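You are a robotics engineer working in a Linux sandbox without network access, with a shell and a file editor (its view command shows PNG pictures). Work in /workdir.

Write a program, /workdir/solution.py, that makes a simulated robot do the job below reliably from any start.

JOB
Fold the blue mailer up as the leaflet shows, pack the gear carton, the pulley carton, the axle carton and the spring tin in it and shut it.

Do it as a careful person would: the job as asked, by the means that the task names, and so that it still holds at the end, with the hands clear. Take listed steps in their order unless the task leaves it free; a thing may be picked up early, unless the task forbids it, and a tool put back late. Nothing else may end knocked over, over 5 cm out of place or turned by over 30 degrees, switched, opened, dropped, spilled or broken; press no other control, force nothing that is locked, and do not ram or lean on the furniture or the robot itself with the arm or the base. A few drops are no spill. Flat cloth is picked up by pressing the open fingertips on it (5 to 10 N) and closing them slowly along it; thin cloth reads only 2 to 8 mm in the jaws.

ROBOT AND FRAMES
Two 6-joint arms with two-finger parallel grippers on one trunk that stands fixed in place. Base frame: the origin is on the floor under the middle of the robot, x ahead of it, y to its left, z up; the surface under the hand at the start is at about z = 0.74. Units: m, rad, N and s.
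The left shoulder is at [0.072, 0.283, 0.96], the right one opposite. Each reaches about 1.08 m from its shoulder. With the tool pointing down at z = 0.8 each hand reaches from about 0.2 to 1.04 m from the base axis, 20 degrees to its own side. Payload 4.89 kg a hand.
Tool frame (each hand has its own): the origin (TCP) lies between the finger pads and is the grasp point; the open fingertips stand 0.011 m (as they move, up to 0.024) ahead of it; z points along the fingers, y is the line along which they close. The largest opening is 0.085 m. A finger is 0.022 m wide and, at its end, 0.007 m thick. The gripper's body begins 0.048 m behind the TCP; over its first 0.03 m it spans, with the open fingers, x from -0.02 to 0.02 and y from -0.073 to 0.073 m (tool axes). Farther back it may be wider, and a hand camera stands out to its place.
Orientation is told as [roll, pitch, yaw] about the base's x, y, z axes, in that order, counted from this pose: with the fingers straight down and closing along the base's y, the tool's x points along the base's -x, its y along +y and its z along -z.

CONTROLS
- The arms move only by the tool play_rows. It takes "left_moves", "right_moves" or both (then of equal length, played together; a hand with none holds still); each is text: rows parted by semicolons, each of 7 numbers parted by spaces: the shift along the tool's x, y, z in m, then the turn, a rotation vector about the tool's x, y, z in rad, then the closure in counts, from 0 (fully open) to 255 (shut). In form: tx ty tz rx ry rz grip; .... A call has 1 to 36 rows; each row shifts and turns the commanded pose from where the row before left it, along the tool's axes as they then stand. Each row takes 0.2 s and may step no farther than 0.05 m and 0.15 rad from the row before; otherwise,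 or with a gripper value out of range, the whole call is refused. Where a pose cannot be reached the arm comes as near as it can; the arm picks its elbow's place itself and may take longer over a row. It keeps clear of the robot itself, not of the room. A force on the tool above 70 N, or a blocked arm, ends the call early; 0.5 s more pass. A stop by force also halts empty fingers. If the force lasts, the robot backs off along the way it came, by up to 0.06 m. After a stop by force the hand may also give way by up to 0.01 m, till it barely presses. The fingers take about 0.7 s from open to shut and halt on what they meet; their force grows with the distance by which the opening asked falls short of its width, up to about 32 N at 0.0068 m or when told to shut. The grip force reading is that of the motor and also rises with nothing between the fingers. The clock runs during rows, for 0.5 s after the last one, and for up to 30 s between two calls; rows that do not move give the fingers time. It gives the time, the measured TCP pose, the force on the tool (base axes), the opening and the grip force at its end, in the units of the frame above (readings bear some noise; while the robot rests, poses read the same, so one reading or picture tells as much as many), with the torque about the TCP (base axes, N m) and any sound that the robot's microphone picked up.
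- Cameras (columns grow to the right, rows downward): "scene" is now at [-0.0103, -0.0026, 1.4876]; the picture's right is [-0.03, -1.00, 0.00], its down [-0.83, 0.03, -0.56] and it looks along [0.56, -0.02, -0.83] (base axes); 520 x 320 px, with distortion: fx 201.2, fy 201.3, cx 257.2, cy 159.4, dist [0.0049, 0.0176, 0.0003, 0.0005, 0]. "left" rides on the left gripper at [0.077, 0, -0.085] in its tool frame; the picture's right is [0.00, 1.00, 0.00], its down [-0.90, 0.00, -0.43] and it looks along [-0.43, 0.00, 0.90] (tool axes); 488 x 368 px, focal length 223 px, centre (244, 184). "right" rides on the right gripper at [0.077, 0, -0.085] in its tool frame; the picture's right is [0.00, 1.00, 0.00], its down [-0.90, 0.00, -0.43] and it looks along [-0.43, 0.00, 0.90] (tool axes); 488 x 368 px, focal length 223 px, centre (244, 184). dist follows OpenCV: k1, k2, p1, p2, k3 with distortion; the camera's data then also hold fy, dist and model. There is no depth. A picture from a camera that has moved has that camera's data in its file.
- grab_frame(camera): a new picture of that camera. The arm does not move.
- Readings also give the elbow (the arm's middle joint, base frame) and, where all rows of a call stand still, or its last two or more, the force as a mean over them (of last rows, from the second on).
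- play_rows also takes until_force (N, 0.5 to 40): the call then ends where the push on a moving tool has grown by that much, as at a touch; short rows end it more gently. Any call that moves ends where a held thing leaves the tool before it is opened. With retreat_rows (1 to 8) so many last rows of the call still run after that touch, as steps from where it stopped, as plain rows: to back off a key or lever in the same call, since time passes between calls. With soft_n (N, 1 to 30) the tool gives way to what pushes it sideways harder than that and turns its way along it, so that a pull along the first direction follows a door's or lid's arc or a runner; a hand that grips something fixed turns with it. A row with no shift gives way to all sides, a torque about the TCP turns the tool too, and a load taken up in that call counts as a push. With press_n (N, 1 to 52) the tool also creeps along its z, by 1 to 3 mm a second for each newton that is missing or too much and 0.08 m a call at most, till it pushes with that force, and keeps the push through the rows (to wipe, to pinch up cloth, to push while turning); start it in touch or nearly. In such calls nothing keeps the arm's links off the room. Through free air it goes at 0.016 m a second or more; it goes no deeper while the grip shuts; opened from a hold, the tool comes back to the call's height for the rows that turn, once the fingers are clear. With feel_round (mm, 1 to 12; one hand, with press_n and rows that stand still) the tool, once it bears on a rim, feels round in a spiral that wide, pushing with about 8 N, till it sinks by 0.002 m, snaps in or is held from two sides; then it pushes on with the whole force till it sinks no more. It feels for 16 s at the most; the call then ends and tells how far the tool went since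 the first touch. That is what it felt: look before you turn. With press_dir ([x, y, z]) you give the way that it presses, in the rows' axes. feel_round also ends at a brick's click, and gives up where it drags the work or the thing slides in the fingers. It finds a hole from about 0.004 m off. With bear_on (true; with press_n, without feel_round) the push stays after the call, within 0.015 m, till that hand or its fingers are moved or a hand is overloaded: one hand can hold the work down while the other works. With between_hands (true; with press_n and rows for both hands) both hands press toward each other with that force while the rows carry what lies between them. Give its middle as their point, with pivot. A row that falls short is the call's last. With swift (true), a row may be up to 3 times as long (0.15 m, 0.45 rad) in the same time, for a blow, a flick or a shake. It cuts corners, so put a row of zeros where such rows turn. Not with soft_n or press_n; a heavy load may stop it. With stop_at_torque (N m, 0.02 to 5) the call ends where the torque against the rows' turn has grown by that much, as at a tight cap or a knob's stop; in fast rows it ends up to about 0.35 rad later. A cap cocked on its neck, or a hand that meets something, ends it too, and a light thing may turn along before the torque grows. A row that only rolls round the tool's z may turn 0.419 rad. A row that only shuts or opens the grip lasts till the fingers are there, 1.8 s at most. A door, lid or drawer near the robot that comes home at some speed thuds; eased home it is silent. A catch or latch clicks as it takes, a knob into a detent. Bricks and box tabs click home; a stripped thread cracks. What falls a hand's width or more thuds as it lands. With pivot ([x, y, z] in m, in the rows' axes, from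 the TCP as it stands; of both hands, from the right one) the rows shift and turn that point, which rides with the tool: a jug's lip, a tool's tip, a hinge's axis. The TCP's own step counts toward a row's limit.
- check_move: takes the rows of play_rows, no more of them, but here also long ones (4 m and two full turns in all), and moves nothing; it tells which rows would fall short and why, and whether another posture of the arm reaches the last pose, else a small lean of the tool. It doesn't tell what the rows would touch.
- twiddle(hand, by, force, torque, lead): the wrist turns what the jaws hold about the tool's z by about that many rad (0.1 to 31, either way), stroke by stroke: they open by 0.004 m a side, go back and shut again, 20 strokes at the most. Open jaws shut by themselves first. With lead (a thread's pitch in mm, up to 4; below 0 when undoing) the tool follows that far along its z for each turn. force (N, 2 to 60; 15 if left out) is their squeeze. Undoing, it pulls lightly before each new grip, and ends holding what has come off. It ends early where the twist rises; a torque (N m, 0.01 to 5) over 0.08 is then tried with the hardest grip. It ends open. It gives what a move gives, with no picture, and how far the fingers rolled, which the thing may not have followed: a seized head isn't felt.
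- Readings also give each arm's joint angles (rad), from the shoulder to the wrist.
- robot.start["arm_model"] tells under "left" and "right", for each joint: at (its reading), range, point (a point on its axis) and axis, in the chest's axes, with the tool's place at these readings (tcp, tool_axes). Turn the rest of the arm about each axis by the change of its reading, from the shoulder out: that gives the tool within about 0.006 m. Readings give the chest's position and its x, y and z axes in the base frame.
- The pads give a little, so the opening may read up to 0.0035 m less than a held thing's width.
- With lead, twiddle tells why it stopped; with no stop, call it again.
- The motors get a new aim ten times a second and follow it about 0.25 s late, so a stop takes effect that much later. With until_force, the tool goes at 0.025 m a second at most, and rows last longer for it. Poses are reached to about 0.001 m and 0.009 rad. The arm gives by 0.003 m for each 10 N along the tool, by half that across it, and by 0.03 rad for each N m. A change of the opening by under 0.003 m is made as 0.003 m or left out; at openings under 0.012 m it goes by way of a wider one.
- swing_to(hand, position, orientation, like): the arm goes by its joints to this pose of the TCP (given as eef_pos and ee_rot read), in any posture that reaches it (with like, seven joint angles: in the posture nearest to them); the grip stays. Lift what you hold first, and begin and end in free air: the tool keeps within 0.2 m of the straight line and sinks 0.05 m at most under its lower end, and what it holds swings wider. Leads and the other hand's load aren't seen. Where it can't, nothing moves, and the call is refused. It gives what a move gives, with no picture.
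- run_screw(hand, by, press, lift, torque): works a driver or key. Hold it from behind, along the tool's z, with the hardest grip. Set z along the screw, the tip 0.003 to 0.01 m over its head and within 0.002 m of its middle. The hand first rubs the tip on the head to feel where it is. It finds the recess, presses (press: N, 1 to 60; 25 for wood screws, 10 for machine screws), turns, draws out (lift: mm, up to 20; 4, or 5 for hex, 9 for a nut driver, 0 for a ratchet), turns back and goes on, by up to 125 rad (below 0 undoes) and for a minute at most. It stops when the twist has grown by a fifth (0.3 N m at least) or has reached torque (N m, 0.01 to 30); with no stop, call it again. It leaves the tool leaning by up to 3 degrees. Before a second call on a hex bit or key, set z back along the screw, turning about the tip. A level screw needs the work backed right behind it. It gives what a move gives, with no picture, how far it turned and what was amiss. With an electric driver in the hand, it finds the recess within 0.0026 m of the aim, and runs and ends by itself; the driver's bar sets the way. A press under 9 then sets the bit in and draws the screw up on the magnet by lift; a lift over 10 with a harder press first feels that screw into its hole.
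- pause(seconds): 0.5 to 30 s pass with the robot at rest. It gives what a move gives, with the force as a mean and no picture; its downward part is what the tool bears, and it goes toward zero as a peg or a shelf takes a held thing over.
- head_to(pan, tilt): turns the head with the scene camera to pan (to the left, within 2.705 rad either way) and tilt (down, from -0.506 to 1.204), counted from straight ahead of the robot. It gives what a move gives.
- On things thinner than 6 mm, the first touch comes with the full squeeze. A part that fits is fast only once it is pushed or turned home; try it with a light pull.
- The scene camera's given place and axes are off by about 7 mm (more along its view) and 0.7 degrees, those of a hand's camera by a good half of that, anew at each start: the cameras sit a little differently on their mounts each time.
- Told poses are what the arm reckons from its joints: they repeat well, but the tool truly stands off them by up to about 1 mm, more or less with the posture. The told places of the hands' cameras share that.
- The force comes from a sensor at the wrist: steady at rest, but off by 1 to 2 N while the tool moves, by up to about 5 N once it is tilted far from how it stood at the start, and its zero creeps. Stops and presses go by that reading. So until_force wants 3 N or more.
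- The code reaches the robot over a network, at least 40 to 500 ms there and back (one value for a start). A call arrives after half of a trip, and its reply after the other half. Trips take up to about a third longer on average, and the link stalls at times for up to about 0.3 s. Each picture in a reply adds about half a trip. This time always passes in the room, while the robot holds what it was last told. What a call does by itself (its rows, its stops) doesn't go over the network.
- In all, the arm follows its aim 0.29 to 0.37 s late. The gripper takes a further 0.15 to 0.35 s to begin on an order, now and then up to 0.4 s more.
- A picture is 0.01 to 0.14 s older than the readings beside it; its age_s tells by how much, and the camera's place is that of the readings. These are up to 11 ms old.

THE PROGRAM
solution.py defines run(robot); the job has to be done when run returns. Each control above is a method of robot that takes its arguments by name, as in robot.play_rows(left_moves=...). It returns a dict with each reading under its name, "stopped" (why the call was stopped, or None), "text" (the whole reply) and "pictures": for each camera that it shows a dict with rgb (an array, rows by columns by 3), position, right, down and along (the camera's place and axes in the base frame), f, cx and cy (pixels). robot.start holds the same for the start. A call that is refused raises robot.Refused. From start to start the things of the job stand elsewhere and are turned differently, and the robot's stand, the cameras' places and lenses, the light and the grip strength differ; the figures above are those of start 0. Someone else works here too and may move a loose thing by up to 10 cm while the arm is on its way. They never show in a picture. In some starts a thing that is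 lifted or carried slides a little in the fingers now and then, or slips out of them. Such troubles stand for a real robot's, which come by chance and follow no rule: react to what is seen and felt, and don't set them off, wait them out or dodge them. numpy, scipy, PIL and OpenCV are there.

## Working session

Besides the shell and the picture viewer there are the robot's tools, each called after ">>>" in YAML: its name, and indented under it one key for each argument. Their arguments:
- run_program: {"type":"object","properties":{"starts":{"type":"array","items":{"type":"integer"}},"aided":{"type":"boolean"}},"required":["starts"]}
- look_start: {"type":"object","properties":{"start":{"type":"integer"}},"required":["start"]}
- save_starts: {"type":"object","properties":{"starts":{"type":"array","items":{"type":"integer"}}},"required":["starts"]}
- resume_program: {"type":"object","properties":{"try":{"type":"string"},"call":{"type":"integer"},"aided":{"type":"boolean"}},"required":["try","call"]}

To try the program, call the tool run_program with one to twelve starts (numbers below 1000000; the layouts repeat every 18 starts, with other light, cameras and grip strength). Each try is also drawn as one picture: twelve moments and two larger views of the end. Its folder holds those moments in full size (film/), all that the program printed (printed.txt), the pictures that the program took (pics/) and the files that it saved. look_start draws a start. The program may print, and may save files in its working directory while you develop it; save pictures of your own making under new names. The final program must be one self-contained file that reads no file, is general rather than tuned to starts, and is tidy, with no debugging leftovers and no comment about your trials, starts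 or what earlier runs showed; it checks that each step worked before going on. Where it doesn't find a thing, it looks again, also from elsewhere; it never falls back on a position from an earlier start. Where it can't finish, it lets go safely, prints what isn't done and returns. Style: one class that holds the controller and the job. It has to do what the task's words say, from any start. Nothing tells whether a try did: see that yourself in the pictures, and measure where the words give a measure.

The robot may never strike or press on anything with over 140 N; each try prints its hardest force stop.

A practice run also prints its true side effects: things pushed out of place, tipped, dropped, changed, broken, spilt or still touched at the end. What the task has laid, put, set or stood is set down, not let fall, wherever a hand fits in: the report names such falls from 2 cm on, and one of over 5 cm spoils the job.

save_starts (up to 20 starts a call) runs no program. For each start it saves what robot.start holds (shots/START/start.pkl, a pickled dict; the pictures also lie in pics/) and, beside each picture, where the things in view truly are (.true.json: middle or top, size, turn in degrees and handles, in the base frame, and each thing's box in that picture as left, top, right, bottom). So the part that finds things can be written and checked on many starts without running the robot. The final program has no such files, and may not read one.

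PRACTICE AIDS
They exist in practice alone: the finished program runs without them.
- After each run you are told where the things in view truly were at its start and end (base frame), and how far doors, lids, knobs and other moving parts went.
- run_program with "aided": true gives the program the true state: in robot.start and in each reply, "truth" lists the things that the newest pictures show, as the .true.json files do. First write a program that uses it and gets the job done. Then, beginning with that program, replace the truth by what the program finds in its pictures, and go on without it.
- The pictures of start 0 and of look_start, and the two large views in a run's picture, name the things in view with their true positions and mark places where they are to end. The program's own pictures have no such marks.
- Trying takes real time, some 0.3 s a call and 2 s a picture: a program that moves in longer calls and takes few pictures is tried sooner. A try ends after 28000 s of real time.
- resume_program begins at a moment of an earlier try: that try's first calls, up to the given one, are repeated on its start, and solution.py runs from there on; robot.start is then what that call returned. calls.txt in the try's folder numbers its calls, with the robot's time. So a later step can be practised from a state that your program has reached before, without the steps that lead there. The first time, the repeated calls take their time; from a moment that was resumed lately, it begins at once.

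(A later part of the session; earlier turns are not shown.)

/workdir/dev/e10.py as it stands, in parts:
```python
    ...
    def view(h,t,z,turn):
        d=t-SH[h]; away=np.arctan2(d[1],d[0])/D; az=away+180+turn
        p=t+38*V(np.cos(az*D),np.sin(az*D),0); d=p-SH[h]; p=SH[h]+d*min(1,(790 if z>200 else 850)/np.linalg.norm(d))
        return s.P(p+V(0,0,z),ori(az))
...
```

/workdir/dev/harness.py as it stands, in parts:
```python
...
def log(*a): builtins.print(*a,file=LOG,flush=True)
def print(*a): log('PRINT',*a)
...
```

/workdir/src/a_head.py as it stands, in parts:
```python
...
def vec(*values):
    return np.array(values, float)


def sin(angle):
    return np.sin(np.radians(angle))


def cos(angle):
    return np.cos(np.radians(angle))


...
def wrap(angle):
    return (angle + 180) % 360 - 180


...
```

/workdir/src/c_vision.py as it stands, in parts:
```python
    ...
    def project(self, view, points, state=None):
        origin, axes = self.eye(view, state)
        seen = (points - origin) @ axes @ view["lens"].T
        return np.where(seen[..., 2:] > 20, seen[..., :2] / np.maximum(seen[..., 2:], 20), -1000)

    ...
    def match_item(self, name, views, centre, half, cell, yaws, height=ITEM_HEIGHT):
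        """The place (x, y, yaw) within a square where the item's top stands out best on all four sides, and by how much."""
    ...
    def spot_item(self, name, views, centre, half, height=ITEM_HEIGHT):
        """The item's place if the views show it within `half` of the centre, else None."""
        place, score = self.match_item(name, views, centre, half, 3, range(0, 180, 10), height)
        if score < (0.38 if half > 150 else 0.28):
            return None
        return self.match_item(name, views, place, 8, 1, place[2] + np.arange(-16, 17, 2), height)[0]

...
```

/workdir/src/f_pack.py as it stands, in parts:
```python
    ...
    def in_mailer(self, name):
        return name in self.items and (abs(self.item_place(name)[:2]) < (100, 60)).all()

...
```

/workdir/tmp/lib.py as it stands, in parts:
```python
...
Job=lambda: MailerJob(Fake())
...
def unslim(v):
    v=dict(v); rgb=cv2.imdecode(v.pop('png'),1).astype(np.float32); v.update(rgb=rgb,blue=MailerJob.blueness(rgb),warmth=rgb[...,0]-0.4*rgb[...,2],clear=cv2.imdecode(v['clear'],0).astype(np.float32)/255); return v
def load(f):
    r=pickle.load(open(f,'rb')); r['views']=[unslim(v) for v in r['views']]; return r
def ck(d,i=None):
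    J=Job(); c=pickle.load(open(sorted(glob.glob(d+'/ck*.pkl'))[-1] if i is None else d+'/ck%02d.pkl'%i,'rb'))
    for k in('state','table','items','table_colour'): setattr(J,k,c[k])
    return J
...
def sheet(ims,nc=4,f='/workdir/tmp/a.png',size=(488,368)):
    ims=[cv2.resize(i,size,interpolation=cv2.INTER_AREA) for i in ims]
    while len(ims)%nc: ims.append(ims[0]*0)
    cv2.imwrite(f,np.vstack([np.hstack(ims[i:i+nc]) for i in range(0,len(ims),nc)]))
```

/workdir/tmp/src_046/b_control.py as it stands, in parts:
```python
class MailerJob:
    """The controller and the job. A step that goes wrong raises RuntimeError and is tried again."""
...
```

```bash
cd /workdir; cat src/f_pack.py
```

```text
    # ---------------------------------------------------------------- the items

    def item_place(self, name):
        """The item's middle in the mailer frame."""
        return self.to_mailer(vec(*self.items[name][:2], self.state["z"]))

    def in_mailer(self, name):
        return name in self.items and (abs(self.item_place(name)[:2]) < (100, 60)).all()

    def loose_items(self):
        return [name for name in self.items if not self.in_mailer(name)]

    def see_item(self, name, views, half):
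        """Updates the item's place if the views show it near where it was; says whether they do."""
        height = ITEM_HEIGHT + CARD * self.in_mailer(name)
        place = self.spot_item(name, views, self.items[name], half, height) if name in self.items else None
        if place is not None:
            self.items[name] = place
        return place is not None

    def search_item(self, name):
        """Looks all over the table for an item, from above each part of it in turn."""
        for hand in SIDE:
            self.park(hand)
        last = self.items.get(name, self.to_base(vec(-280, 0, 0)))
        for target, swing in ((last, 0), (last, 70), (self.frame[1], 0), (self.to_base(vec(-260, -150, 0)), -40),
                              (self.to_base(vec(-260, 170, 0)), 40), (self.to_base(vec(260, 0, 0)), 0)):
            target = vec(*target[:2], self.state["z"])
            hand = self.nearer_hand(target)
            self.move(hand, self.overhead(hand, target, 300, swing, 85))
            place = self.spot_item(name, self.look(hand, SCENE), target, 300)
            self.park(hand)
            if place is not None:
                self.items[name] = place
                return
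        self.items[name] = vec(*self.to_base(vec(0, 110, 0))[:2], self.state["yaw"])
        raise RuntimeError(f"the {name} was not found, and may lie under the lid")

    def grips(self, name, any_way=False):
        """The ways to take an item that keep the hand off the mailer, the roomiest first, as (room, hand, azimuth, width)."""
        def from_card(points, height):
            standing = card[card[:, 2] > self.state["z"] + height]
            return np.linalg.norm((standing[:, None] - points)[..., :2], axis=-1).min(initial=999)

        item, place, card = ITEMS[name], self.items[name], self.border_points(self.state)
        centre = vec(*place[:2], self.state["z"] + 27)
        clearance = np.minimum(self.from_items(set(ITEMS) - {name}), self.distances(self.table["taken"]))
        turns = range(0, 360, 20) if item.rounding else (0, 90, 180, 270) if any_way and item.length < 75 else (item.grip_turn, item.grip_turn + 180)
        ways = []
        for hand, angle in product(SIDE, turns):
            width, azimuth = item.length if angle % 180 == 0 else item.width, place[2] + angle + 90
            axes = pointing(azimuth)
            fingers = centre + np.outer((-1, 1), axes[:, 1]) * (width / 2 + 12)
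            knuckles = centre + np.outer((-1, 0, 1), axes[:, 1]) * 60
            from_mailer = min(from_card(knuckles, 30) - 20, from_card(centre, 75) - 50, from_card(centre + 85 * axes[:, 0], 75) - 34)
            room = min(from_mailer, self.map_value(clearance, fingers).min() - 11, self.map_value(self.table["from tall"], knuckles).min() - 40,
                       *(self.leeway(hand, centre + (0, 0, up), axes) - 10 for up in (0, 120)))
            preference = -abs(wrap(azimuth - heading(self.shoulder(hand) - centre))) / 60 - 7 * (hand == RIGHT)
            if from_mailer > 0 and room > -25:
                ways.append((min(room, 14) + preference, room, hand, azimuth, width))
        return [way[1:] for way in sorted(ways, reverse=True)]

    def grip_room(self, name, any_way=False):
        return next((room for room, *_ in self.grips(name, any_way)), -100)

    def pick(self, name, any_way=False):
        """Takes an item and lifts it; gives the hand and the width held."""
        def best_grip(hands):
            for _, *grip in self.grips(name, any_way):
                if grip[0] in hands:
                    return grip
            self.margin += 10
            raise RuntimeError(f"there is no room to take the {name}")

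        def over(height):
            _, azimuth, width = best_grip([hand])
            tcp = vec(*self.items[name][:2], self.state["z"] + height + self.tip_length(width))
            return Pose(tcp, pointing(azimuth), min(width + 14, 85)), width

        hand = best_grip(SIDE)[0]
        if hand == RIGHT or self.item_place(name)[0] > -80:
            self.park(HAND[-SIDE[hand]], self.items[name])
        pose = over(150)[0]
        self.move(hand, self.in_reach(hand, pose._replace(tcp=vec(*pose.tcp[:2], max(pose.tcp[2], self.goal[hand].tcp[2])))), pose)
        for height in (150, 90, 90, 90):
            before = self.items[name]
            if not self.see_item(name, self.look(hand, SCENE) if height > 100 else self.look(hand), 130):
                self.search_item(name)
                raise RuntimeError(f"the {name} was not where it had been")
            moved = np.linalg.norm(self.items[name][:2] - before[:2])
            if height < 100 and moved < 8:
                break
            self.move(hand, over(90)[0])
        pose, width = over(28)
        self.move(hand, pose)
        self.touch_down(hand, 25.5, 6)
        if self.goal[hand].tcp[2] > pose.tcp[2] - 19:
            raise RuntimeError(f"a finger came down on something beside the {name}")
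        self.set_jaws(hand, width - 12, 6)
        if abs(self.opening(hand) - width + 2) > 5:
            raise RuntimeError(f"the jaws did not close on the {name}")
        return hand, width

    def carry(self, hand, name, width, stops, nudge=0.0):
        """Takes the held item through stops (point of the mailer frame, azimuth) and sets it down; failing that, takes it back."""
        trail = [self.goal[hand]._replace(tcp=self.goal[hand].tcp + (0, 0, 20))]
        try:
            self.move(hand, trail[0], step=10)
            for point, azimuth in stops:
                self.move(hand, self.pose(point, pointing(azimuth), width)._replace(width=0), step=30 if point[2] > 40 else 14)
                if self.opening(hand) < 12:
                    raise RuntimeError(f"the {name} slipped out of the jaws")
                trail.append(self.goal[hand])
            if self.touch_down(hand, 30) > 19:
                raise RuntimeError(f"the {name} came down on something")
            self.shift(hand, (0, nudge, 0.3), step=5)
        except RuntimeError:
            if self.opening(hand) > 12:
                self.move(hand, *reversed(trail), step=20)
                self.touch_down(hand)
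                self.release(hand, name, width)
            raise
        self.release(hand, name, width)

    def release(self, hand, name, width):
        self.items[name] = vec(*self.goal[hand].tcp[:2], heading(self.goal[hand].axes[:, 1]) + 90 * (width < ITEMS[name].length))
        self.set_jaws(hand, width + 7, 5)
        self.shift(hand, (0, 0, 90))

    def set_aside(self, name, from_work):
        """Puts an item on a free spot of the table nearby; `from_work` maps the distance from what must stay free."""
        hand, width = self.pick(name, any_way=True)
        grid, axes, flat = self.table["grid"], self.goal[hand].axes, self.state["back"] < 30
        ways, from_taken = np.linspace(self.to_base(self.item_place(name)), grid, 7)[1:], self.distances(self.table["taken"])
        from_lid = (abs(self.to_mailer(ways)[..., :2] - (0, 95)) - (150, 45)).max(-1).min(0)
        room = np.min([self.from_items(set(ITEMS) - {name}) - 8, from_taken - 8, self.table["from edge"] + 12,
                       self.map_value(self.table["from tall"], ways).min(0) - 45, from_lid + 999 * flat]
                      + [45 + self.leeway(hand, grid + (0, 0, up), axes) for up in (25, 175)], axis=0)
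        score = (np.minimum(np.minimum(room, from_work), 64) + 3 * np.minimum(room - 45, 0)
                 - np.linalg.norm(grid[..., :2] - self.items[name][:2], axis=-1) / 25)
        way, azimuth = ways.reshape(6, -1, 3)[:, score.argmax()], heading(axes[:, 0]) - self.state["yaw"]
        spot, height = self.to_mailer(way[-1]), (0, 0, 45 if flat and self.map_value(from_taken, way).min() > 65 else 105)
        self.carry(hand, name, width, [(point, azimuth) for point in (self.item_place(name) + height, spot + height, spot + (0, 0, 20))])
        self.see_item(name, self.look(hand), 30)
        self.park(hand)

    def look_inside(self):
        """Measures the mailer and what lies in it from above; gives the items that it shows."""
        self.move(LEFT, self.pose((0, -15, 135), pointing(-90), 70))
        views = [view for view in self.locate() if view["camera"] == LEFT]
        return [name for name in ITEMS if self.in_mailer(name) and self.see_item(name, views, 35)]

    def push_item(self, name):
        """Pushes an item along the mailer's floor toward its slot, with the shut fingertips."""
        axes, slot, place = pointing(-90), vec(*ITEMS[name].slot, 0), self.item_place(name)
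        direction = np.sign(slot - place) * (abs(slot - place) == abs(slot - place).max())
        behind = place - np.arange(70)[:, None] * direction
        reach = (self.outside_item(name, self.items[name], self.to_base(behind))[0] < 0).sum() + abs(direction) @ (5.5, 11, 0)
        start, end = (np.clip(point, (-50, -36, 0), (52, 32, 0)) + (0, 0, 8)
                      for point in (place - (reach + 9) * direction, place + ((slot - place) @ direction - reach) * direction))
        self.move(LEFT, self.pose((*start[:2], 90), axes), rows=5)
        self.move(LEFT, self.pose((*start[:2], 32), axes), step=20)
        if self.touch_down(LEFT, 24) < 12:
            self.move(LEFT, self.pose(end, axes), step=6)
            self.shift(LEFT, -6 * direction)
            self.items[name][:2] += (self.frame[0] @ direction)[:2] * ((slot - place) @ direction)
        self.rise(LEFT, 90)

    def lay_in(self, name):
        item = ITEMS[name]
        if name not in self.items:
            self.search_item(name)
        for _ in range(2):
            if self.grip_room(name) < 2:
                crowd = [other for other in self.loose_items() if np.linalg.norm((self.items[other] - self.items[name])[:2]) < 95]
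                self.set_aside(max(crowd, key=lambda other: min(self.grip_room(other, any_way=True), 2) + (other == name)),
                               self.needed_room(self.no_slide(), [self.stages()["packing"]]) - 20)
        hand, width = self.pick(name)
        start, (x, y) = self.item_place(name), item.drop
        beside = np.copysign(190, start[0])
        lifted = [start + (0, 0, 105)] + [(beside, start[1], 105)] * bool(abs(start[0]) < 190 and start[1] > 0)
        points = [(beside, -15, 105)] * bool(start[1] > -70) + [(x, min(y, -15), 105), (x, y, 95), (x, y, 26)]
        self.carry(hand, name, width, [*[(point, heading(self.goal[hand].axes[:, 0]) - self.state["yaw"]) for point in lifted],
                                       *[(point, SIDE[hand] * item.grip_turn - 90) for point in points]], item.nudge)
        if hand == RIGHT:
            self.perch(RIGHT)
            self.perch(LEFT)

    def pack(self, name):
        """Lays an item in the mailer and pushes it to its slot."""
        if self.stage != "packing":
            self.take_hold("packing")
        if not self.in_mailer(name):
            self.lay_in(name)
        for pushes_left in (3, 2, 1, 0):
            if name not in self.look_inside():
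                self.perch(LEFT)
                self.search_item(name)
                raise RuntimeError(f"the {name} is not where it was laid")
            if not pushes_left or abs(self.item_place(name)[:2] - ITEMS[name].slot).max() < 7:
                break
            self.push_item(name)
        self.perch(LEFT)

    def check_contents(self):
        """Packs anew whatever the mailer does not show in its slot."""
        seen = self.look_inside()
        self.perch(LEFT)
        for name, item in ITEMS.items():
            if name not in seen or abs(self.item_place(name)[:2] - item.slot).max() > 10:
                self.pack(name)
```

```bash
cd /workdir; cat tmp/lib.py | head -40; cat tmp/t3.py; ls runs/047_start98/trk00*
```

```text
import json,glob,pickle,time,sys,os
exec(''.join(open('/workdir/src/'+f).read() for f in sorted(os.listdir('/workdir/src')) if f[0] in 'abcdefg' and f.endswith('.py')))
np.set_printoptions(precision=2,suppress=True,linewidth=200)
class Fake:
    start=pickle.load(open('/workdir/shots/0/start.pkl','rb')); Refused=ValueError
Job=lambda: MailerJob(Fake())
def fake(J,f,w=0):
    """view from a saved picture; own gripper derived from the camera's place"""
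    d=json.load(open(f[:-4]+'.json')); d['rgb']=cv2.imread(f)[...,::-1]; cam=f[:-4].split('_')[-1]; r={}
    for h in SIDE: r.update({h+'_eef_pos':[0,-2*SIDE[h],2],h+'_ee_rot':[0,0,0],h+'_gripper_width':w/1000,h+'_elbow':[-.3,-SIDE[h],1.3]})
    if cam!='scene':
        A=np.array([d['right'],d['down'],d['along']]).T; T=np.array([[0,1,0],[-.904,0,-.428],[-.428,0,.904]]).T
        Q=A@T.T; r[cam+'_eef_pos']=np.array(d['position'])-Q@[.077,0,-.085]; r[cam+'_ee_rot']=Rotation.from_matrix(Q@POINTING_DOWN).as_euler('xyz')
    J.reply=r; return J.view_of(cam,d)
def draw(J,v,state,search=3,sc=2):
    im=cv2.resize(np.uint8(v['rgb'][...,::-1]*(0.6+0.4*v['clear'][...,None])+(1-v['clear'][...,None])*[0,40,0]),None,fx=sc,fy=sc,interpolation=cv2.INTER_CUBIC)
    ch,n,found,w=J.match_borders(v,state,search); p=J.project(v,J.border_points(state)[ch],state)
    for a,b,c in zip(p,found,w):
        ok=np.linalg.norm(a-b)<1
        cv2.circle(im,tuple(np.int32((a*sc+(sc-1)/2)*16)),20,(0,0,255) if c<.15 else (0,255,0) if ok else (0,255,255),-1,cv2.LINE_AA,4)
    return im
def survey(s):
    d=f'/workdir/runs/034_start{s}/'; fs=sorted(glob.glob(d+'pics/*.png'))[4:]; out=[]
    for f in fs:
        if 'scene' in f and out: break
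        out.append(f)
    return out[:11],pickle.load(open(d+'truth.pkl','rb'))
def unslim(v):
    v=dict(v); rgb=cv2.imdecode(v.pop('png'),1).astype(np.float32); v.update(rgb=rgb,blue=MailerJob.blueness(rgb),warmth=rgb[...,0]-0.4*rgb[...,2],clear=cv2.imdecode(v['clear'],0).astype(np.float32)/255); return v
def load(f):
    r=pickle.load(open(f,'rb')); r['views']=[unslim(v) for v in r['views']]; return r
def ck(d,i=None):
    J=Job(); c=pickle.load(open(sorted(glob.glob(d+'/ck*.pkl'))[-1] if i is None else d+'/ck%02d.pkl'%i,'rb'))
    for k in('state','table','items','table_colour'): setattr(J,k,c[k])
    return J
def shade(v): return np.uint8(v['rgb'][...,::-1]*(0.7+0.3*v['clear'][...,None])+(1-v['clear'][...,None])*[0,30,0])
def sheet(ims,nc=4,f='/workdir/tmp/a.png',size=(488,368)):
    ims=[cv2.resize(i,size,interpolation=cv2.INTER_AREA) for i in ims]
    while len(ims)%nc: ims.append(ims[0]*0)
    cv2.imwrite(f,np.vstack([np.hstack(ims[i:i+nc]) for i in range(0,len(ims),nc)]))
exec(open('/workdir/tmp/lib.py').read())
d,n=sys.argv[1].split(':'); R=load(f'runs/{d}/trk{int(n):04d}.pkl'); J=Job(); J.state=dict(R['before']); J.expected=R['args'][0]
F=[]; f0=J.fit
J.fit=lambda *a:(F.append(f0(*a)),F[-1])[1]
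J.track(R['views']); print(R['args'][0])
for f in F: print('%.1f sh%.2f'%(f.score,f.share),'area %.1f'%(sum(J.blue_area(v,f.state) for v in R['views'])/160),{k:round(f.state[k]) for k in R['args'][0]})
st={**R['after'],**{k:v for k,v in R['true'].items() if k in CREASES and abs(v-R['after'][k])>5}}
sheet([draw(J,R['views']['slr'.index(k)],s) for k in sys.argv[2] for s in (R['after'],st)],2,size=(760,573))
runs/047_start98/trk0030.pkl
runs/047_start98/trk0036.pkl
runs/047_start98/trk0043.pkl
runs/047_start98/trk0049.pkl
runs/047_start98/trk0070.pkl
runs/047_start98/trk0076.pkl
runs/047_start98/trk0092.pkl
```

```bash
cd /workdir
cat > tmp/q.py <<'E'
exec(open('/workdir/tmp/lib.py').read())
ims=[]
for d,n,p in (('047_start98',92,(362,-330)),('047_start94',91,(432,-338)),('047_start73',156,(362,-550)),('047_start73',231,(394,-515))):
    f=[x for x in sorted(glob.glob(f'runs/{d}/trk*.pkl')) if int(x[-8:-4])>=n-3][0]
    R=load(f); J=Job(); J.state=R['after']
    for v in (R['views'][0],R['views'][2]):
        im=np.uint8(v['rgb'][...,::-1]).copy(); q=J.project(v,vec(*p,743)); cv2.circle(im,tuple(np.int32(q)),4,(0,0,255),1); ims.append(im)
sheet(ims,4,size=(420,300))
E
python3 tmp/q.py; sed -n 300,430p src/c_vision.py
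```

```text
    def calibrate(self, views, height_spread):
        place = {"x": 20, "y": 20, "yaw": 4}
        mounts = {(camera, i): 5 if i < 3 else 0.6 for camera in (LEFT, RIGHT, SCENE) for i in range(6)}
        state = self.fit(views, {**self.state, **dict.fromkeys(mounts, 0.0)}, place, (16, 8)).state
        self.state, share, _ = self.fit(views, state, {**place, "z": height_spread, **mounts}, (12, 6, 3, 2))
        if share < 0.4:
            raise RuntimeError("the pictures do not agree on where the blank is")

    # ---------------------------------------------------------------- seeing the table and the items

    def map_table(self, views):
        """Maps where the table top is, and where something stands on it."""
        grid = self.level_grid(self.frame[1], 750, CELL, self.state["z"])
        from_card = ndimage.distance_transform_edt(~self.silhouette(self.state, grid)) * CELL
        ring = (from_card > 8) & (from_card < 40)
        seen = [self.from_above(view, view["rgb"], grid) for view in views]
        for camera in (LEFT, RIGHT, SCENE):
            self.table_colour[camera] = np.median(np.vstack(
                [rgb[clear & ring] for view, (rgb, clear) in zip(views, seen) if view["camera"] == camera] + [[170, 160, 130]]), axis=0)
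        votes, total = np.zeros((2, *ring.shape))
        for view, (_, clear) in zip(views, seen):
            light = np.log((cv2.GaussianBlur(view["rgb"], (0, 0), 0.7) + 12) / (self.table_colour[view["camera"]] + 12)).astype(np.float32)
            rough = cv2.morphologyEx(light, cv2.MORPH_GRADIENT, np.ones((3, 3), np.uint8)).max(-1)
            red, green, blue = cv2.split(light)
            bare = (abs(red - green) < 0.06) & (abs(green - blue) < 0.075) & (green > -1.1) & (rough < 0.12)
            sight = grid - view["position"]
            weight = clear * (sight[..., 2] / (sight ** 2).sum(-1)) ** 2
            votes += weight * self.from_above(view, bare.astype(np.float32), grid)[0]
            total += weight
        free = ((votes > 0.5 * total) | (from_card < 8)) & (np.linalg.norm(grid - self.frame[1], axis=-1) < 600)
        parts = ndimage.label(ndimage.binary_opening(free, iterations=2))[0]
        top = np.zeros(free.shape, np.uint8)
        bare_cells = np.argwhere((parts == parts[parts.shape[0] // 2, parts.shape[1] // 2]) & (from_card > 8))
        cv2.fillConvexPoly(top, cv2.convexHull(np.int32(bare_cells[:, ::-1])), 1)
        taken = ndimage.binary_erosion(top, iterations=3) & ~free
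        parts = ndimage.label(taken)[0]
        taken &= np.bincount(parts.ravel())[parts] > 5
        self.table = {"grid": grid, "taken": taken, "from edge": self.distances(top == 0), "from tall": self.distances(self.tall(grid, taken))}

    def tall(self, grid, taken):
        """What hides a large patch of the table counts as tall, like the leaflet; so does the wall behind it."""
        parts = ndimage.label(ndimage.binary_opening(ndimage.binary_closing(taken, iterations=2), iterations=5))[0]
        tall = (parts > 0) & (np.bincount(parts.ravel())[parts] > 850)
        if not tall.any():
            return tall
        offsets = grid - self.frame[1]
        distance = np.linalg.norm(offsets, axis=-1)
        foot = offsets[tall & (distance < distance[tall].min() + 12)].mean(0)
        return tall | ((offsets - foot) @ unit(foot) > 100)

    @staticmethod
    def distances(cells):
        return ndimage.distance_transform_edt(~cells) * CELL if cells.any() else np.full(cells.shape, 1000.0)

    def map_value(self, layer, points):
        """What a layer of the table's map holds at points of the base frame."""
        cells = np.clip(np.rint((points[..., :2] - self.table["grid"][0, 0, :2]) / CELL).astype(int), 0, len(layer) - 1)
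        return layer[cells[..., 1], cells[..., 0]]

    @staticmethod
    def outside_item(name, place, points):
        """How far points lie outside an item whose place is (x, y, yaw); and their offsets along and across it."""
        item = ITEMS[name]
        offsets = (points[..., :2] - place[:2]) @ turn(z=place[2])[:2, :2]
        beyond = abs(offsets) - (item.length / 2, item.width / 2) + item.rounding
        return np.linalg.norm(np.maximum(beyond, 0), axis=-1) + np.minimum(beyond.max(-1), 0) - item.rounding, offsets

    def item_colour(self, name, view):
        """About 1 on the item's top and 0 on the table; white print and glare count where they border on its colour."""
        red, green, blue = cv2.split((cv2.GaussianBlur(view["rgb"], (0, 0), 0.6) / self.table_colour[view["camera"]]).astype(np.float32))
        if name == "pulley carton":
            colour = np.log(np.maximum(np.minimum(1.25 * np.minimum(red, green), blue), 0.4)) / 0.5
            if not self.in_mailer(name):
                colour[(colour < -0.1) & (np.ptp([red, green, blue], axis=0) > 0.13)] = -0.1
            return cv2.morphologyEx(colour, cv2.MORPH_CLOSE, np.ones((5, 5), np.uint8))
        colour = {"gear carton": np.minimum((red - 0.93 * green) / 0.16, (blue - 1.08 * green) / 0.27),
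                  "axle carton": (green - red - 0.55 * abs(blue - green)) / 0.27,
                  "spring tin": (red - np.maximum(green, blue)) / 0.54}[name]
        pale = (blue > 1.12) & (blue > 1.08 * green) & (red > 0.75 * green)
        seeds = ndimage.binary_opening(colour > 0.6)
        glare = ndimage.binary_propagation(seeds, mask=pale | (colour > 0.4)) & pale
        return cv2.morphologyEx(np.clip(np.maximum(colour, 1.2 * glare - 0.2), -0.2, 1.2).astype(np.float32), cv2.MORPH_CLOSE, np.ones((3, 3), np.uint8))

    def match_item(self, name, views, centre, half, cell, yaws, height=ITEM_HEIGHT):
        """The place (x, y, yaw) within a square where the item's top stands out best on all four sides, and by how much."""
        item, reach = ITEMS[name], np.ceil(48 / cell + 3) * cell
        grid = self.level_grid(centre, half + reach, cell, self.state["z"] + height - 2)
        colour, total = np.zeros((2, *grid.shape[:2]), np.float32)
        for view in views:
            seen, clear = self.from_above(view, self.item_colour(name, view), grid)
            weight = clear * (300 / np.linalg.norm(grid - view["position"], axis=-1)) ** 3
            colour += weight * seen
            total += weight
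        colour /= total + 1e-6
        allowed = (abs(grid[..., :2] - centre[:2]).max(-1) <= half) & (total > 0)
        allowed &= (self.map_value(self.table["from edge"], grid) > 0) & (self.map_value(self.table["from tall"], grid) > 15)
        allowed &= self.map_value(self.from_items(set(ITEMS) - {name}), grid) > 0
        window, found = self.level_grid((0, 0), reach, cell, 0), []
        for yaw in yaws[:1] if item.rounding else yaws:
            outside, offsets = self.outside_item(name, vec(0, 0, yaw), window)
            inside = np.clip(0.5 - outside / cell, 0, 1) * (0.2 + np.exp(np.minimum(outside, 0) / 4))
            rim = np.clip(0.5 + outside / cell, 0, 1) * np.clip(3 - outside / cell, 0, 1)
            x, y = np.moveaxis(offsets / (item.length, item.width), -1, 0)
            means = [cv2.filter2D(colour, -1, part / part.sum())
                     for part in [inside] + [rim * sector for sector in (x > abs(y), -x > abs(y), y > abs(x), -y > abs(x))]]
            around = np.mean(means[1:], axis=0)
            if cell > 1:
                around = 0.3 * around + 0.7 * np.max(means[1:], axis=0)
            score = np.where(allowed, means[0] - around, -1)
            found.append((score.max(), *grid.reshape(-1, 3)[score.argmax(), :2], yaw))
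        return vec(*max(found)[1:]), max(found)[0]

    def spot_item(self, name, views, centre, half, height=ITEM_HEIGHT):
        """The item's place if the views show it within `half` of the centre, else None."""
        place, score = self.match_item(name, views, centre, half, 3, range(0, 180, 10), height)
        if score < (0.38 if half > 150 else 0.28):
            return None
        return self.match_item(name, views, place, 8, 1, place[2] + np.arange(-16, 17, 2), height)[0]

    def find_items(self, views):
        """Searches the table for the items, and takes them off the map of what must not be touched."""
        grid = self.table["grid"]
        for name in sorted(ITEMS, key="pulley carton".__eq__):
            place = self.spot_item(name, views, grid[len(grid) // 2, len(grid) // 2], 560)
            if place is not None:
                self.items[name] = place
                self.table["taken"] &= self.outside_item(name, place, grid)[0] > 27
```

View /workdir/tmp/a.png

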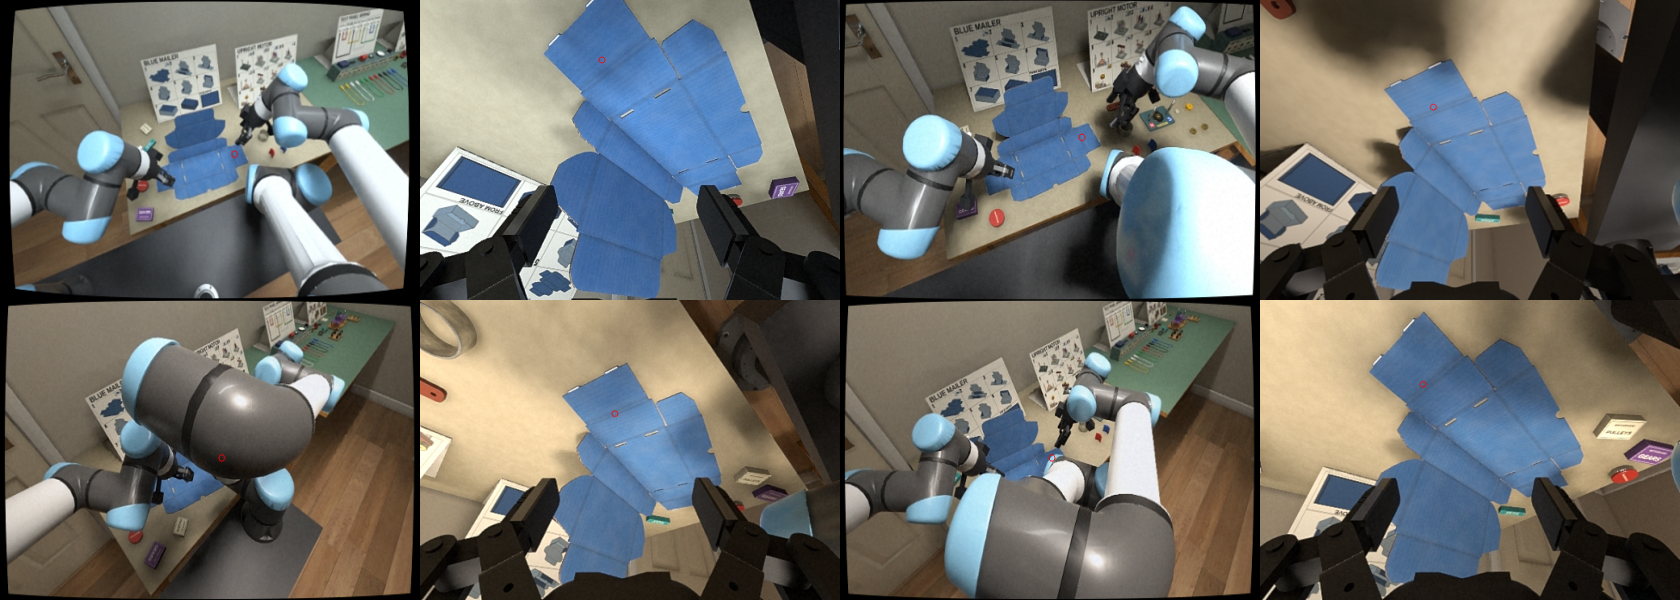

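```bash
cd /workdir; cat > tmp/q.py <<'E'
import re,glob,numpy as np
rows=[]
for f in glob.glob('runs/04[4-7]_*/log.txt'):
    st=None
    for l in open(f):
        m=re.match(r'TRK #\d+ \S+ \S+ @ (\S+) (\S+) (\S+)',l)
        if m: st=[float(x) for x in m.groups()]
        m=re.match(r'#\d+ (\w+) ([LR]) (\S+) (\S+) (\S+) e (\S+) (\S+) (\S+) F (\S+) (\S+) (\S+) w',l)
        if m and st and 'stopped' not in l and m[1] in('roll_side','raise_front','press_back'):
            v=[float(x) for x in m.groups()[2:]]
            if v[8]>14 and v[5]>4:
                c,s=np.cos(np.radians(st[2])),np.sin(np.radians(st[2])); x,y=st[0]+c*v[0]-s*v[1],st[1]+s*v[0]+c*v[1]
                rows.append((m[1],m[2],np.hypot(x-60,y-(420 if m[2]=='L' else -420)),v[8]/v[5]))
for k in sorted({r[:2] for r in rows}):
    R=np.array([r[2:] for r in rows if r[:2]==k]); print(k,[(lo,len(q),round(float(np.median(q)),2)) for lo in range(250,900,60) for q in [R[(R[:,0]>=lo)&(R[:,0]<lo+60),1]] if len(q)])
E
python3 tmp/q.py; python3 tmp/i8.py 047_start77:0596_p; cat tmp/i8.py
```

```text
('press_back', 'R') [(370, 2, 2.49), (430, 2, 2.48), (490, 7, 2.4), (550, 8, 2.22), (670, 3, 1.98), (730, 1, 2.05)]
('raise_front', 'R') [(370, 1, 3.4), (430, 7, 2.72), (490, 3, 2.63), (550, 9, 2.55), (610, 4, 2.54)]
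('roll_side', 'L') [(550, 7, 2.38), (610, 10, 2.32), (670, 4, 2.21), (850, 2, 1.93)]
('roll_side', 'R') [(310, 1, 2.77), (370, 7, 2.96), (430, 1, 2.62), (490, 2, 2.44), (550, 8, 2.47), (610, 4, 2.44)]
exec(open('/workdir/tmp/lib.py').read())
ims=[]
for a in sys.argv[1:]:
    d,f=a.split(':'); J=ck('runs/'+d); r=load(glob.glob(f'runs/{d}/itm{f}*')[0]); J.state=r['state']; J.items=r['items']; n,c,half,h=r['args']; t=r['true']; v=r['views'][0]
    p=J.spot_item(n,r['views'],c,half,h); p=c if p is None else p
    tt=vec(1000*t['centre'][0],1000*t['centre'][1],t['yaw']) if t else p
    g=J.level_grid((0,0),60,.4,0)@turn(z=tt[2]).T+(*tt[:2],J.state['z']+h-2); px=J.project(v,g)
    ims.append(cv2.resize(shade(v),(301,301)))
    for im in (np.uint8(J.sample(v['rgb'],px))[...,::-1].copy(),cv2.cvtColor(np.uint8(np.clip(J.sample(J.item_colour(n,v),px)*120+100,0,255)),cv2.COLOR_GRAY2BGR)):
        im[(abs(J.outside_item(n,tt,g)[0])<.2)]=(0,255,0); im[(abs(J.outside_item(n,p,g)[0])<.2)]=(0,0,255); ims.append(im[::-1])
sheet(ims,6,size=(250,250))
```

View /workdir/tmp/a.png

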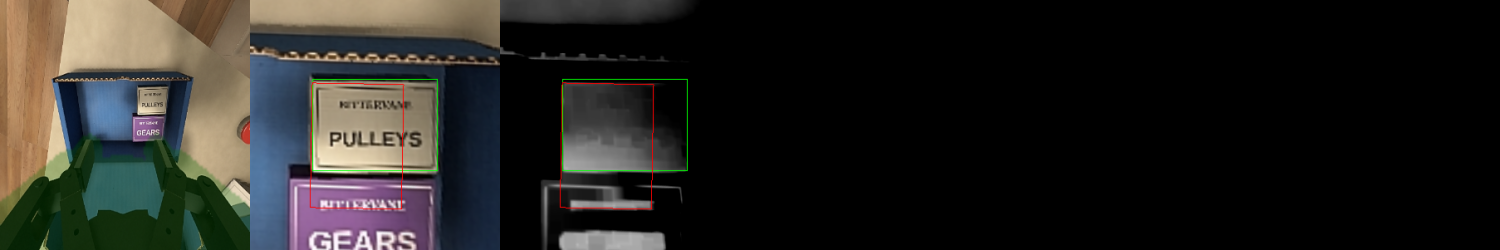

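```bash
cd /workdir; cat > tmp/q.py <<'E'
exec(open('/workdir/tmp/lib.py').read())
old=MailerJob.item_colour
def new(self,name,view):
    if name=='pulley carton' and self.in_mailer(name):
        ch=cv2.split((cv2.GaussianBlur(view["rgb"], (0, 0), 0.6) / self.table_colour[view["camera"]]).astype(np.float32))
        colour=np.clip(1.3-1.5*np.ptp(ch,axis=0)/(np.mean(ch,axis=0)+0.05),-0.2,1)
        return cv2.morphologyEx(colour, cv2.MORPH_CLOSE, np.ones((3, 3), np.uint8))
    return old(self,name,view)
res={0:[],1:[]}
for d in sorted(glob.glob('runs/04[4-7]_*')):
    fs=sorted(glob.glob(d+'/itm*_p.pkl'))
    if not fs: continue
    try: J=ck(d)
    except Exception: continue
    for f in fs:
        r=pickle.load(open(f,'rb')); J.state=r['state']; J.items=r['items']; n,c,half,h=r['args']; t=r['true']
        if not t or not J.in_mailer(n) or half>40: continue
        V=[unslim(v) for v in r['views']]
        for k,fn in enumerate((old,new)):
            MailerJob.item_colour=fn
            sc=J.match_item(n,V,c,half,3,range(0,180,10),h)[1]
            p=J.spot_item(n,V,c,half,h)
            e=(99,99) if p is None else (np.hypot(p[0]-1000*t['centre'][0],p[1]-1000*t['centre'][1]),abs(wrap(2*(p[2]-t['yaw']))/2))
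            res[k].append((*e,sc))
            if e[0]>4 or e[1]>5: print(k,f,np.round(e,1),round(sc,2))
for k in res: a=np.array(res[k]); print(k,len(a),np.percentile(a,[0,5,50,95,100],axis=0).round(2).tolist())
E
timeout 550 python3 tmp/q.py
```

```text
1 runs/046_start72/itm0484_p.pkl [4.4 1. ] 0.31
1 runs/046_start72/itm0508_p.pkl [4.4 1. ] 0.29
1 runs/046_start72/itm0518_p.pkl [4.3 1. ] 0.28
1 runs/046_start72/itm0542_p.pkl [4.2 1. ] 0.34
1 runs/046_start72/itm0547_p.pkl [4.4 1. ] 0.32
1 runs/046_start73/itm0549_p.pkl [4.7 2. ] 0.44
1 runs/046_start73/itm0559_p.pkl [5.4 0. ] 0.32
1 runs/046_start75/itm0682_p.pkl [0.7 6. ] 0.36
1 runs/046_start75/itm0692_p.pkl [99 99] 0.26
1 runs/046_start75/itm0716_p.pkl [99 99] 0.26
1 runs/046_start75/itm0726_p.pkl [99 99] 0.25
1 runs/046_start78/itm0483_p.pkl [13.6  7. ] 0.28
0 runs/046_start78/itm0507_p.pkl [4.8 7. ] 0.41
1 runs/046_start78/itm0507_p.pkl [99 99] 0.26
1 runs/046_start78/itm0517_p.pkl [99 99] 0.28
1 runs/046_start78/itm0541_p.pkl [99 99] 0.26
0 runs/046_start78/itm0546_p.pkl [4.5 7. ] 0.35
1 runs/046_start78/itm0546_p.pkl [99 99] 0.23
1 runs/046_start78/itm0551_p.pkl [99 99] 0.26
1 runs/046_start78/itm0559_p.pkl [99 99] 0.26
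1 runs/046_start78/itm0567_p.pkl [99 99] 0.27
1 runs/046_start78/itm0575_p.pkl [99 99] 0.27
1 runs/046_start79/itm0431_p.pkl [4.3 1. ] 0.48
1 runs/046_start79/itm0441_p.pkl [4.8 0. ] 0.38
1 runs/046_start79/itm0465_p.pkl [5. 0.] 0.39
1 runs/046_start79/itm0475_p.pkl [4.3 0. ] 0.37
1 runs/046_start79/itm0537_p.pkl [4.6 0. ] 0.4
1 runs/046_start79/itm0542_p.pkl [4.8 0. ] 0.38
1 runs/046_start82/itm0452_p.pkl [99 99] 0.25
1 runs/046_start82/itm0476_p.pkl [99 99] 0.25
1 runs/046_start82/itm0486_p.pkl [99 99] 0.26
1 runs/046_start82/itm0510_p.pkl [99 99] 0.25
1 runs/046_start82/itm0515_p.pkl [99 99] 0.25
1 runs/046_start83/itm0526_p.pkl [11.  4.] 0.32
1 runs/046_start83/itm0550_p.pkl [9.9 4. ] 0.31
1 runs/046_start83/itm0560_p.pkl [10.6  4. ] 0.3
1 runs/046_start83/itm0583_p.pkl [10.1  4. ] 0.31
1 runs/046_start83/itm0588_p.pkl [10.5  4. ] 0.3
1 runs/046_start84/itm0514_p.pkl [99 99] 0.27
1 runs/046_start84/itm0538_p.pkl [99 99] 0.27
1 runs/046_start84/itm0548_p.pkl [99 99] 0.26
1 runs/046_start84/itm0572_p.pkl [99 99] 0.26
1 runs/046_start84/itm0577_p.pkl [99 99] 0.27
1 runs/046_start85/itm0506_p.pkl [5.1 4. ] 0.38
1 runs/046_start85/itm0516_p.pkl [99 99] 0.27
1 runs/046_start85/itm0524_p.pkl [99 99] 0.26
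1 runs/046_start85/itm0532_p.pkl [99 99] 0.27
1 runs/046_start85/itm0556_p.pkl [99 99] 0.28
1 runs/046_start85/itm0566_p.pkl [99 99] 0.27
1 runs/046_start85/itm0590_p.pkl [99 99] 0.27
1 runs/046_start85/itm0595_p.pkl [99 99] 0.25
1 runs/046_start86/itm0463_p.pkl [4.9 1. ] 0.33
1 runs/046_start86/itm0487_p.pkl [5.1 1. ] 0.38
1 runs/046_start86/itm0497_p.pkl [ 2.3 15. ] 0.3
1 runs/046_start86/itm0521_p.pkl [4.4 1. ] 0.34
1 runs/046_start86/itm0526_p.pkl [5.1 1. ] 0.37
1 runs/046_start88/itm0476_p.pkl [ 9. 11.] 0.28
1 runs/046_start88/itm0484_p.pkl [12.5  7. ] 0.29
1 runs/046_start88/itm0492_p.pkl [11.6  7. ] 0.3
1 runs/046_start88/itm0516_p.pkl [11.8  7. ] 0.31
1 runs/046_start88/itm0526_p.pkl [12.  7.] 0.31
1 runs/046_start88/itm0550_p.pkl [11.  7.] 0.3
1 runs/046_start88/itm0555_p.pkl [11.6  7. ] 0.3
1 runs/047_start105/itm0550_p.pkl [ 8.4 16. ] 0.3
1 runs/047_start105/itm0574_p.pkl [ 8.4 14. ] 0.29
1 runs/047_start105/itm0584_p.pkl [4.4 0. ] 0.31
1 runs/047_start105/itm0607_p.pkl [4.5 0. ] 0.32
1 runs/047_start105/itm0612_p.pkl [ 8.1 12. ] 0.28
1 runs/047_start107/itm0479_p.pkl [ 4.3 34. ] 0.3
1 runs/047_start107/itm0528_p.pkl [11.4  6. ] 0.3
1 runs/047_start107/itm0538_p.pkl [ 9.8 14. ] 0.31
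1 runs/047_start107/itm0562_p.pkl [ 9.9 12. ] 0.3
1 runs/047_start107/itm0567_p.pkl [12.2  2. ] 0.31
1 runs/047_start73/itm0721_p.pkl [5. 0.] 0.4
1 runs/047_start73/itm0731_p.pkl [99 99] 0.25
1 runs/047_start73/itm0755_p.pkl [99 99] 0.26
1 runs/047_start73/itm0765_p.pkl [99 99] 0.26
1 runs/047_start73/itm0788_p.pkl [99 99] 0.26
1 runs/047_start73/itm0793_p.pkl [99 99] 0.26
1 runs/047_start75/itm0512_p.pkl [99 99] 0.27
1 runs/047_start75/itm0536_p.pkl [99 99] 0.28
1 runs/047_start75/itm0546_p.pkl [99 99] 0.27
1 runs/047_start75/itm0570_p.pkl [99 99] 0.27
1 runs/047_start75/itm0575_p.pkl [99 99] 0.27
0 runs/047_start77/itm0596_p.pkl [13.4 89. ] 0.63
0 runs/047_start77/itm0604_p.pkl [13.3 90. ] 0.72
0 runs/047_start77/itm0612_p.pkl [12.9 89. ] 0.68
0 runs/047_start77/itm0656_p.pkl [12.9 89. ] 0.69
0 runs/047_start77/itm0666_p.pkl [12.8 89. ] 0.67
0 runs/047_start77/itm0690_p.pkl [13.2 89. ] 0.69
0 runs/047_start77/itm0695_p.pkl [13.1 89. ] 0.68
1 runs/047_start91/itm0692_p.pkl [4.6 0. ] 0.51
1 runs/047_start91/itm0702_p.pkl [4.7 1. ] 0.37
1 runs/047_start91/itm0726_p.pkl [4.6 1. ] 0.38
1 runs/047_start91/itm0736_p.pkl [4.6 1. ] 0.39
1 runs/047_start91/itm0759_p.pkl [4.6 1. ] 0.36
1 runs/047_start91/itm0764_p.pkl [4.6 1. ] 0.36
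1 runs/047_start92/itm0468_p.pkl [5.4 1. ] 0.32
1 runs/047_start92/itm0529_p.pkl [5.2 1. ] 0.3
1 runs/047_start92/itm0539_p.pkl [5.3 1. ] 0.33
1 runs/047_start92/itm0563_p.pkl [5.4 1. ] 0.31
1 runs/047_start92/itm0568_p.pkl [5.3 1. ] 0.32
1 runs/047_start94/itm0508_p.pkl [14.5  1. ] 0.29
1 runs/047_start94/itm0518_p.pkl [99 99] 0.21
0 runs/047_start94/itm0579_p.pkl [99 99] 0.19
1 runs/047_start94/itm0579_p.pkl [99 99] 0.11
1 runs/047_start94/itm0589_p.pkl [99 99] 0.22
1 runs/047_start94/itm0599_p.pkl [99 99] 0.21
1 runs/047_start94/itm0609_p.pkl [99 99] 0.23
1 runs/047_start94/itm0632_p.pkl [99 99] 0.22
1 runs/047_start94/itm0637_p.pkl [99 99] 0.22
1 runs/047_start95/itm0592_p.pkl [4.3 1. ] 0.42
0 runs/047_start95/itm0602_p.pkl [17.1 10. ] 0.69
0 runs/047_start95/itm0610_p.pkl [17.3 10. ] 0.76
1 runs/047_start95/itm0610_p.pkl [ 3.7 32. ] 0.29
1 runs/047_start95/itm0618_p.pkl [8.8 1. ] 0.28
0 runs/047_start95/itm0643_p.pkl [17.1  1. ] 0.73
1 runs/047_start95/itm0643_p.pkl [6. 1.] 0.3
0 runs/047_start95/itm0653_p.pkl [16.9 11. ] 0.75
1 runs/047_start95/itm0653_p.pkl [99 99] 0.28
1 runs/047_start95/itm0677_p.pkl [4.2 1. ] 0.3
0 runs/047_start95/itm0682_p.pkl [ 3.7 11. ] 0.71
1 runs/047_start95/itm0682_p.pkl [8.6 1. ] 0.29
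1 runs/047_start98/itm0479_p.pkl [99 99] 0.26
1 runs/047_start98/itm0487_p.pkl [99 99] 0.27
1 runs/047_start98/itm0495_p.pkl [99 99] 0.26
1 runs/047_start98/itm0519_p.pkl [99 99] 0.27
1 runs/047_start98/itm0529_p.pkl [99 99] 0.28
1 runs/047_start98/itm0590_p.pkl [99 99] 0.25
1 runs/047_start98/itm0595_p.pkl [99 99] 0.26
1 runs/047_start99/itm0443_p.pkl [4.4 0. ] 0.44
1 runs/047_start99/itm0453_p.pkl [13.4  4. ] 0.3
1 runs/047_start99/itm0487_p.pkl [4.2 2. ] 0.32
1 runs/047_start99/itm0545_p.pkl [4.2 2. ] 0.32
1 runs/047_start99/itm0550_p.pkl [4.1 2. ] 0.33
0 142 [[0.07, 0.0, 0.19], [0.41, 0.0, 0.69], [1.47, 1.0, 1.0], [13.19, 85.1, 1.49], [99.0, 99.0, 1.8]]
1 142 [[0.71, 0.0, 0.11], [2.4, 0.0, 0.23], [9.43, 5.5, 0.3], [99.0, 99.0, 0.44], [99.0, 99.0, 0.58]]
```

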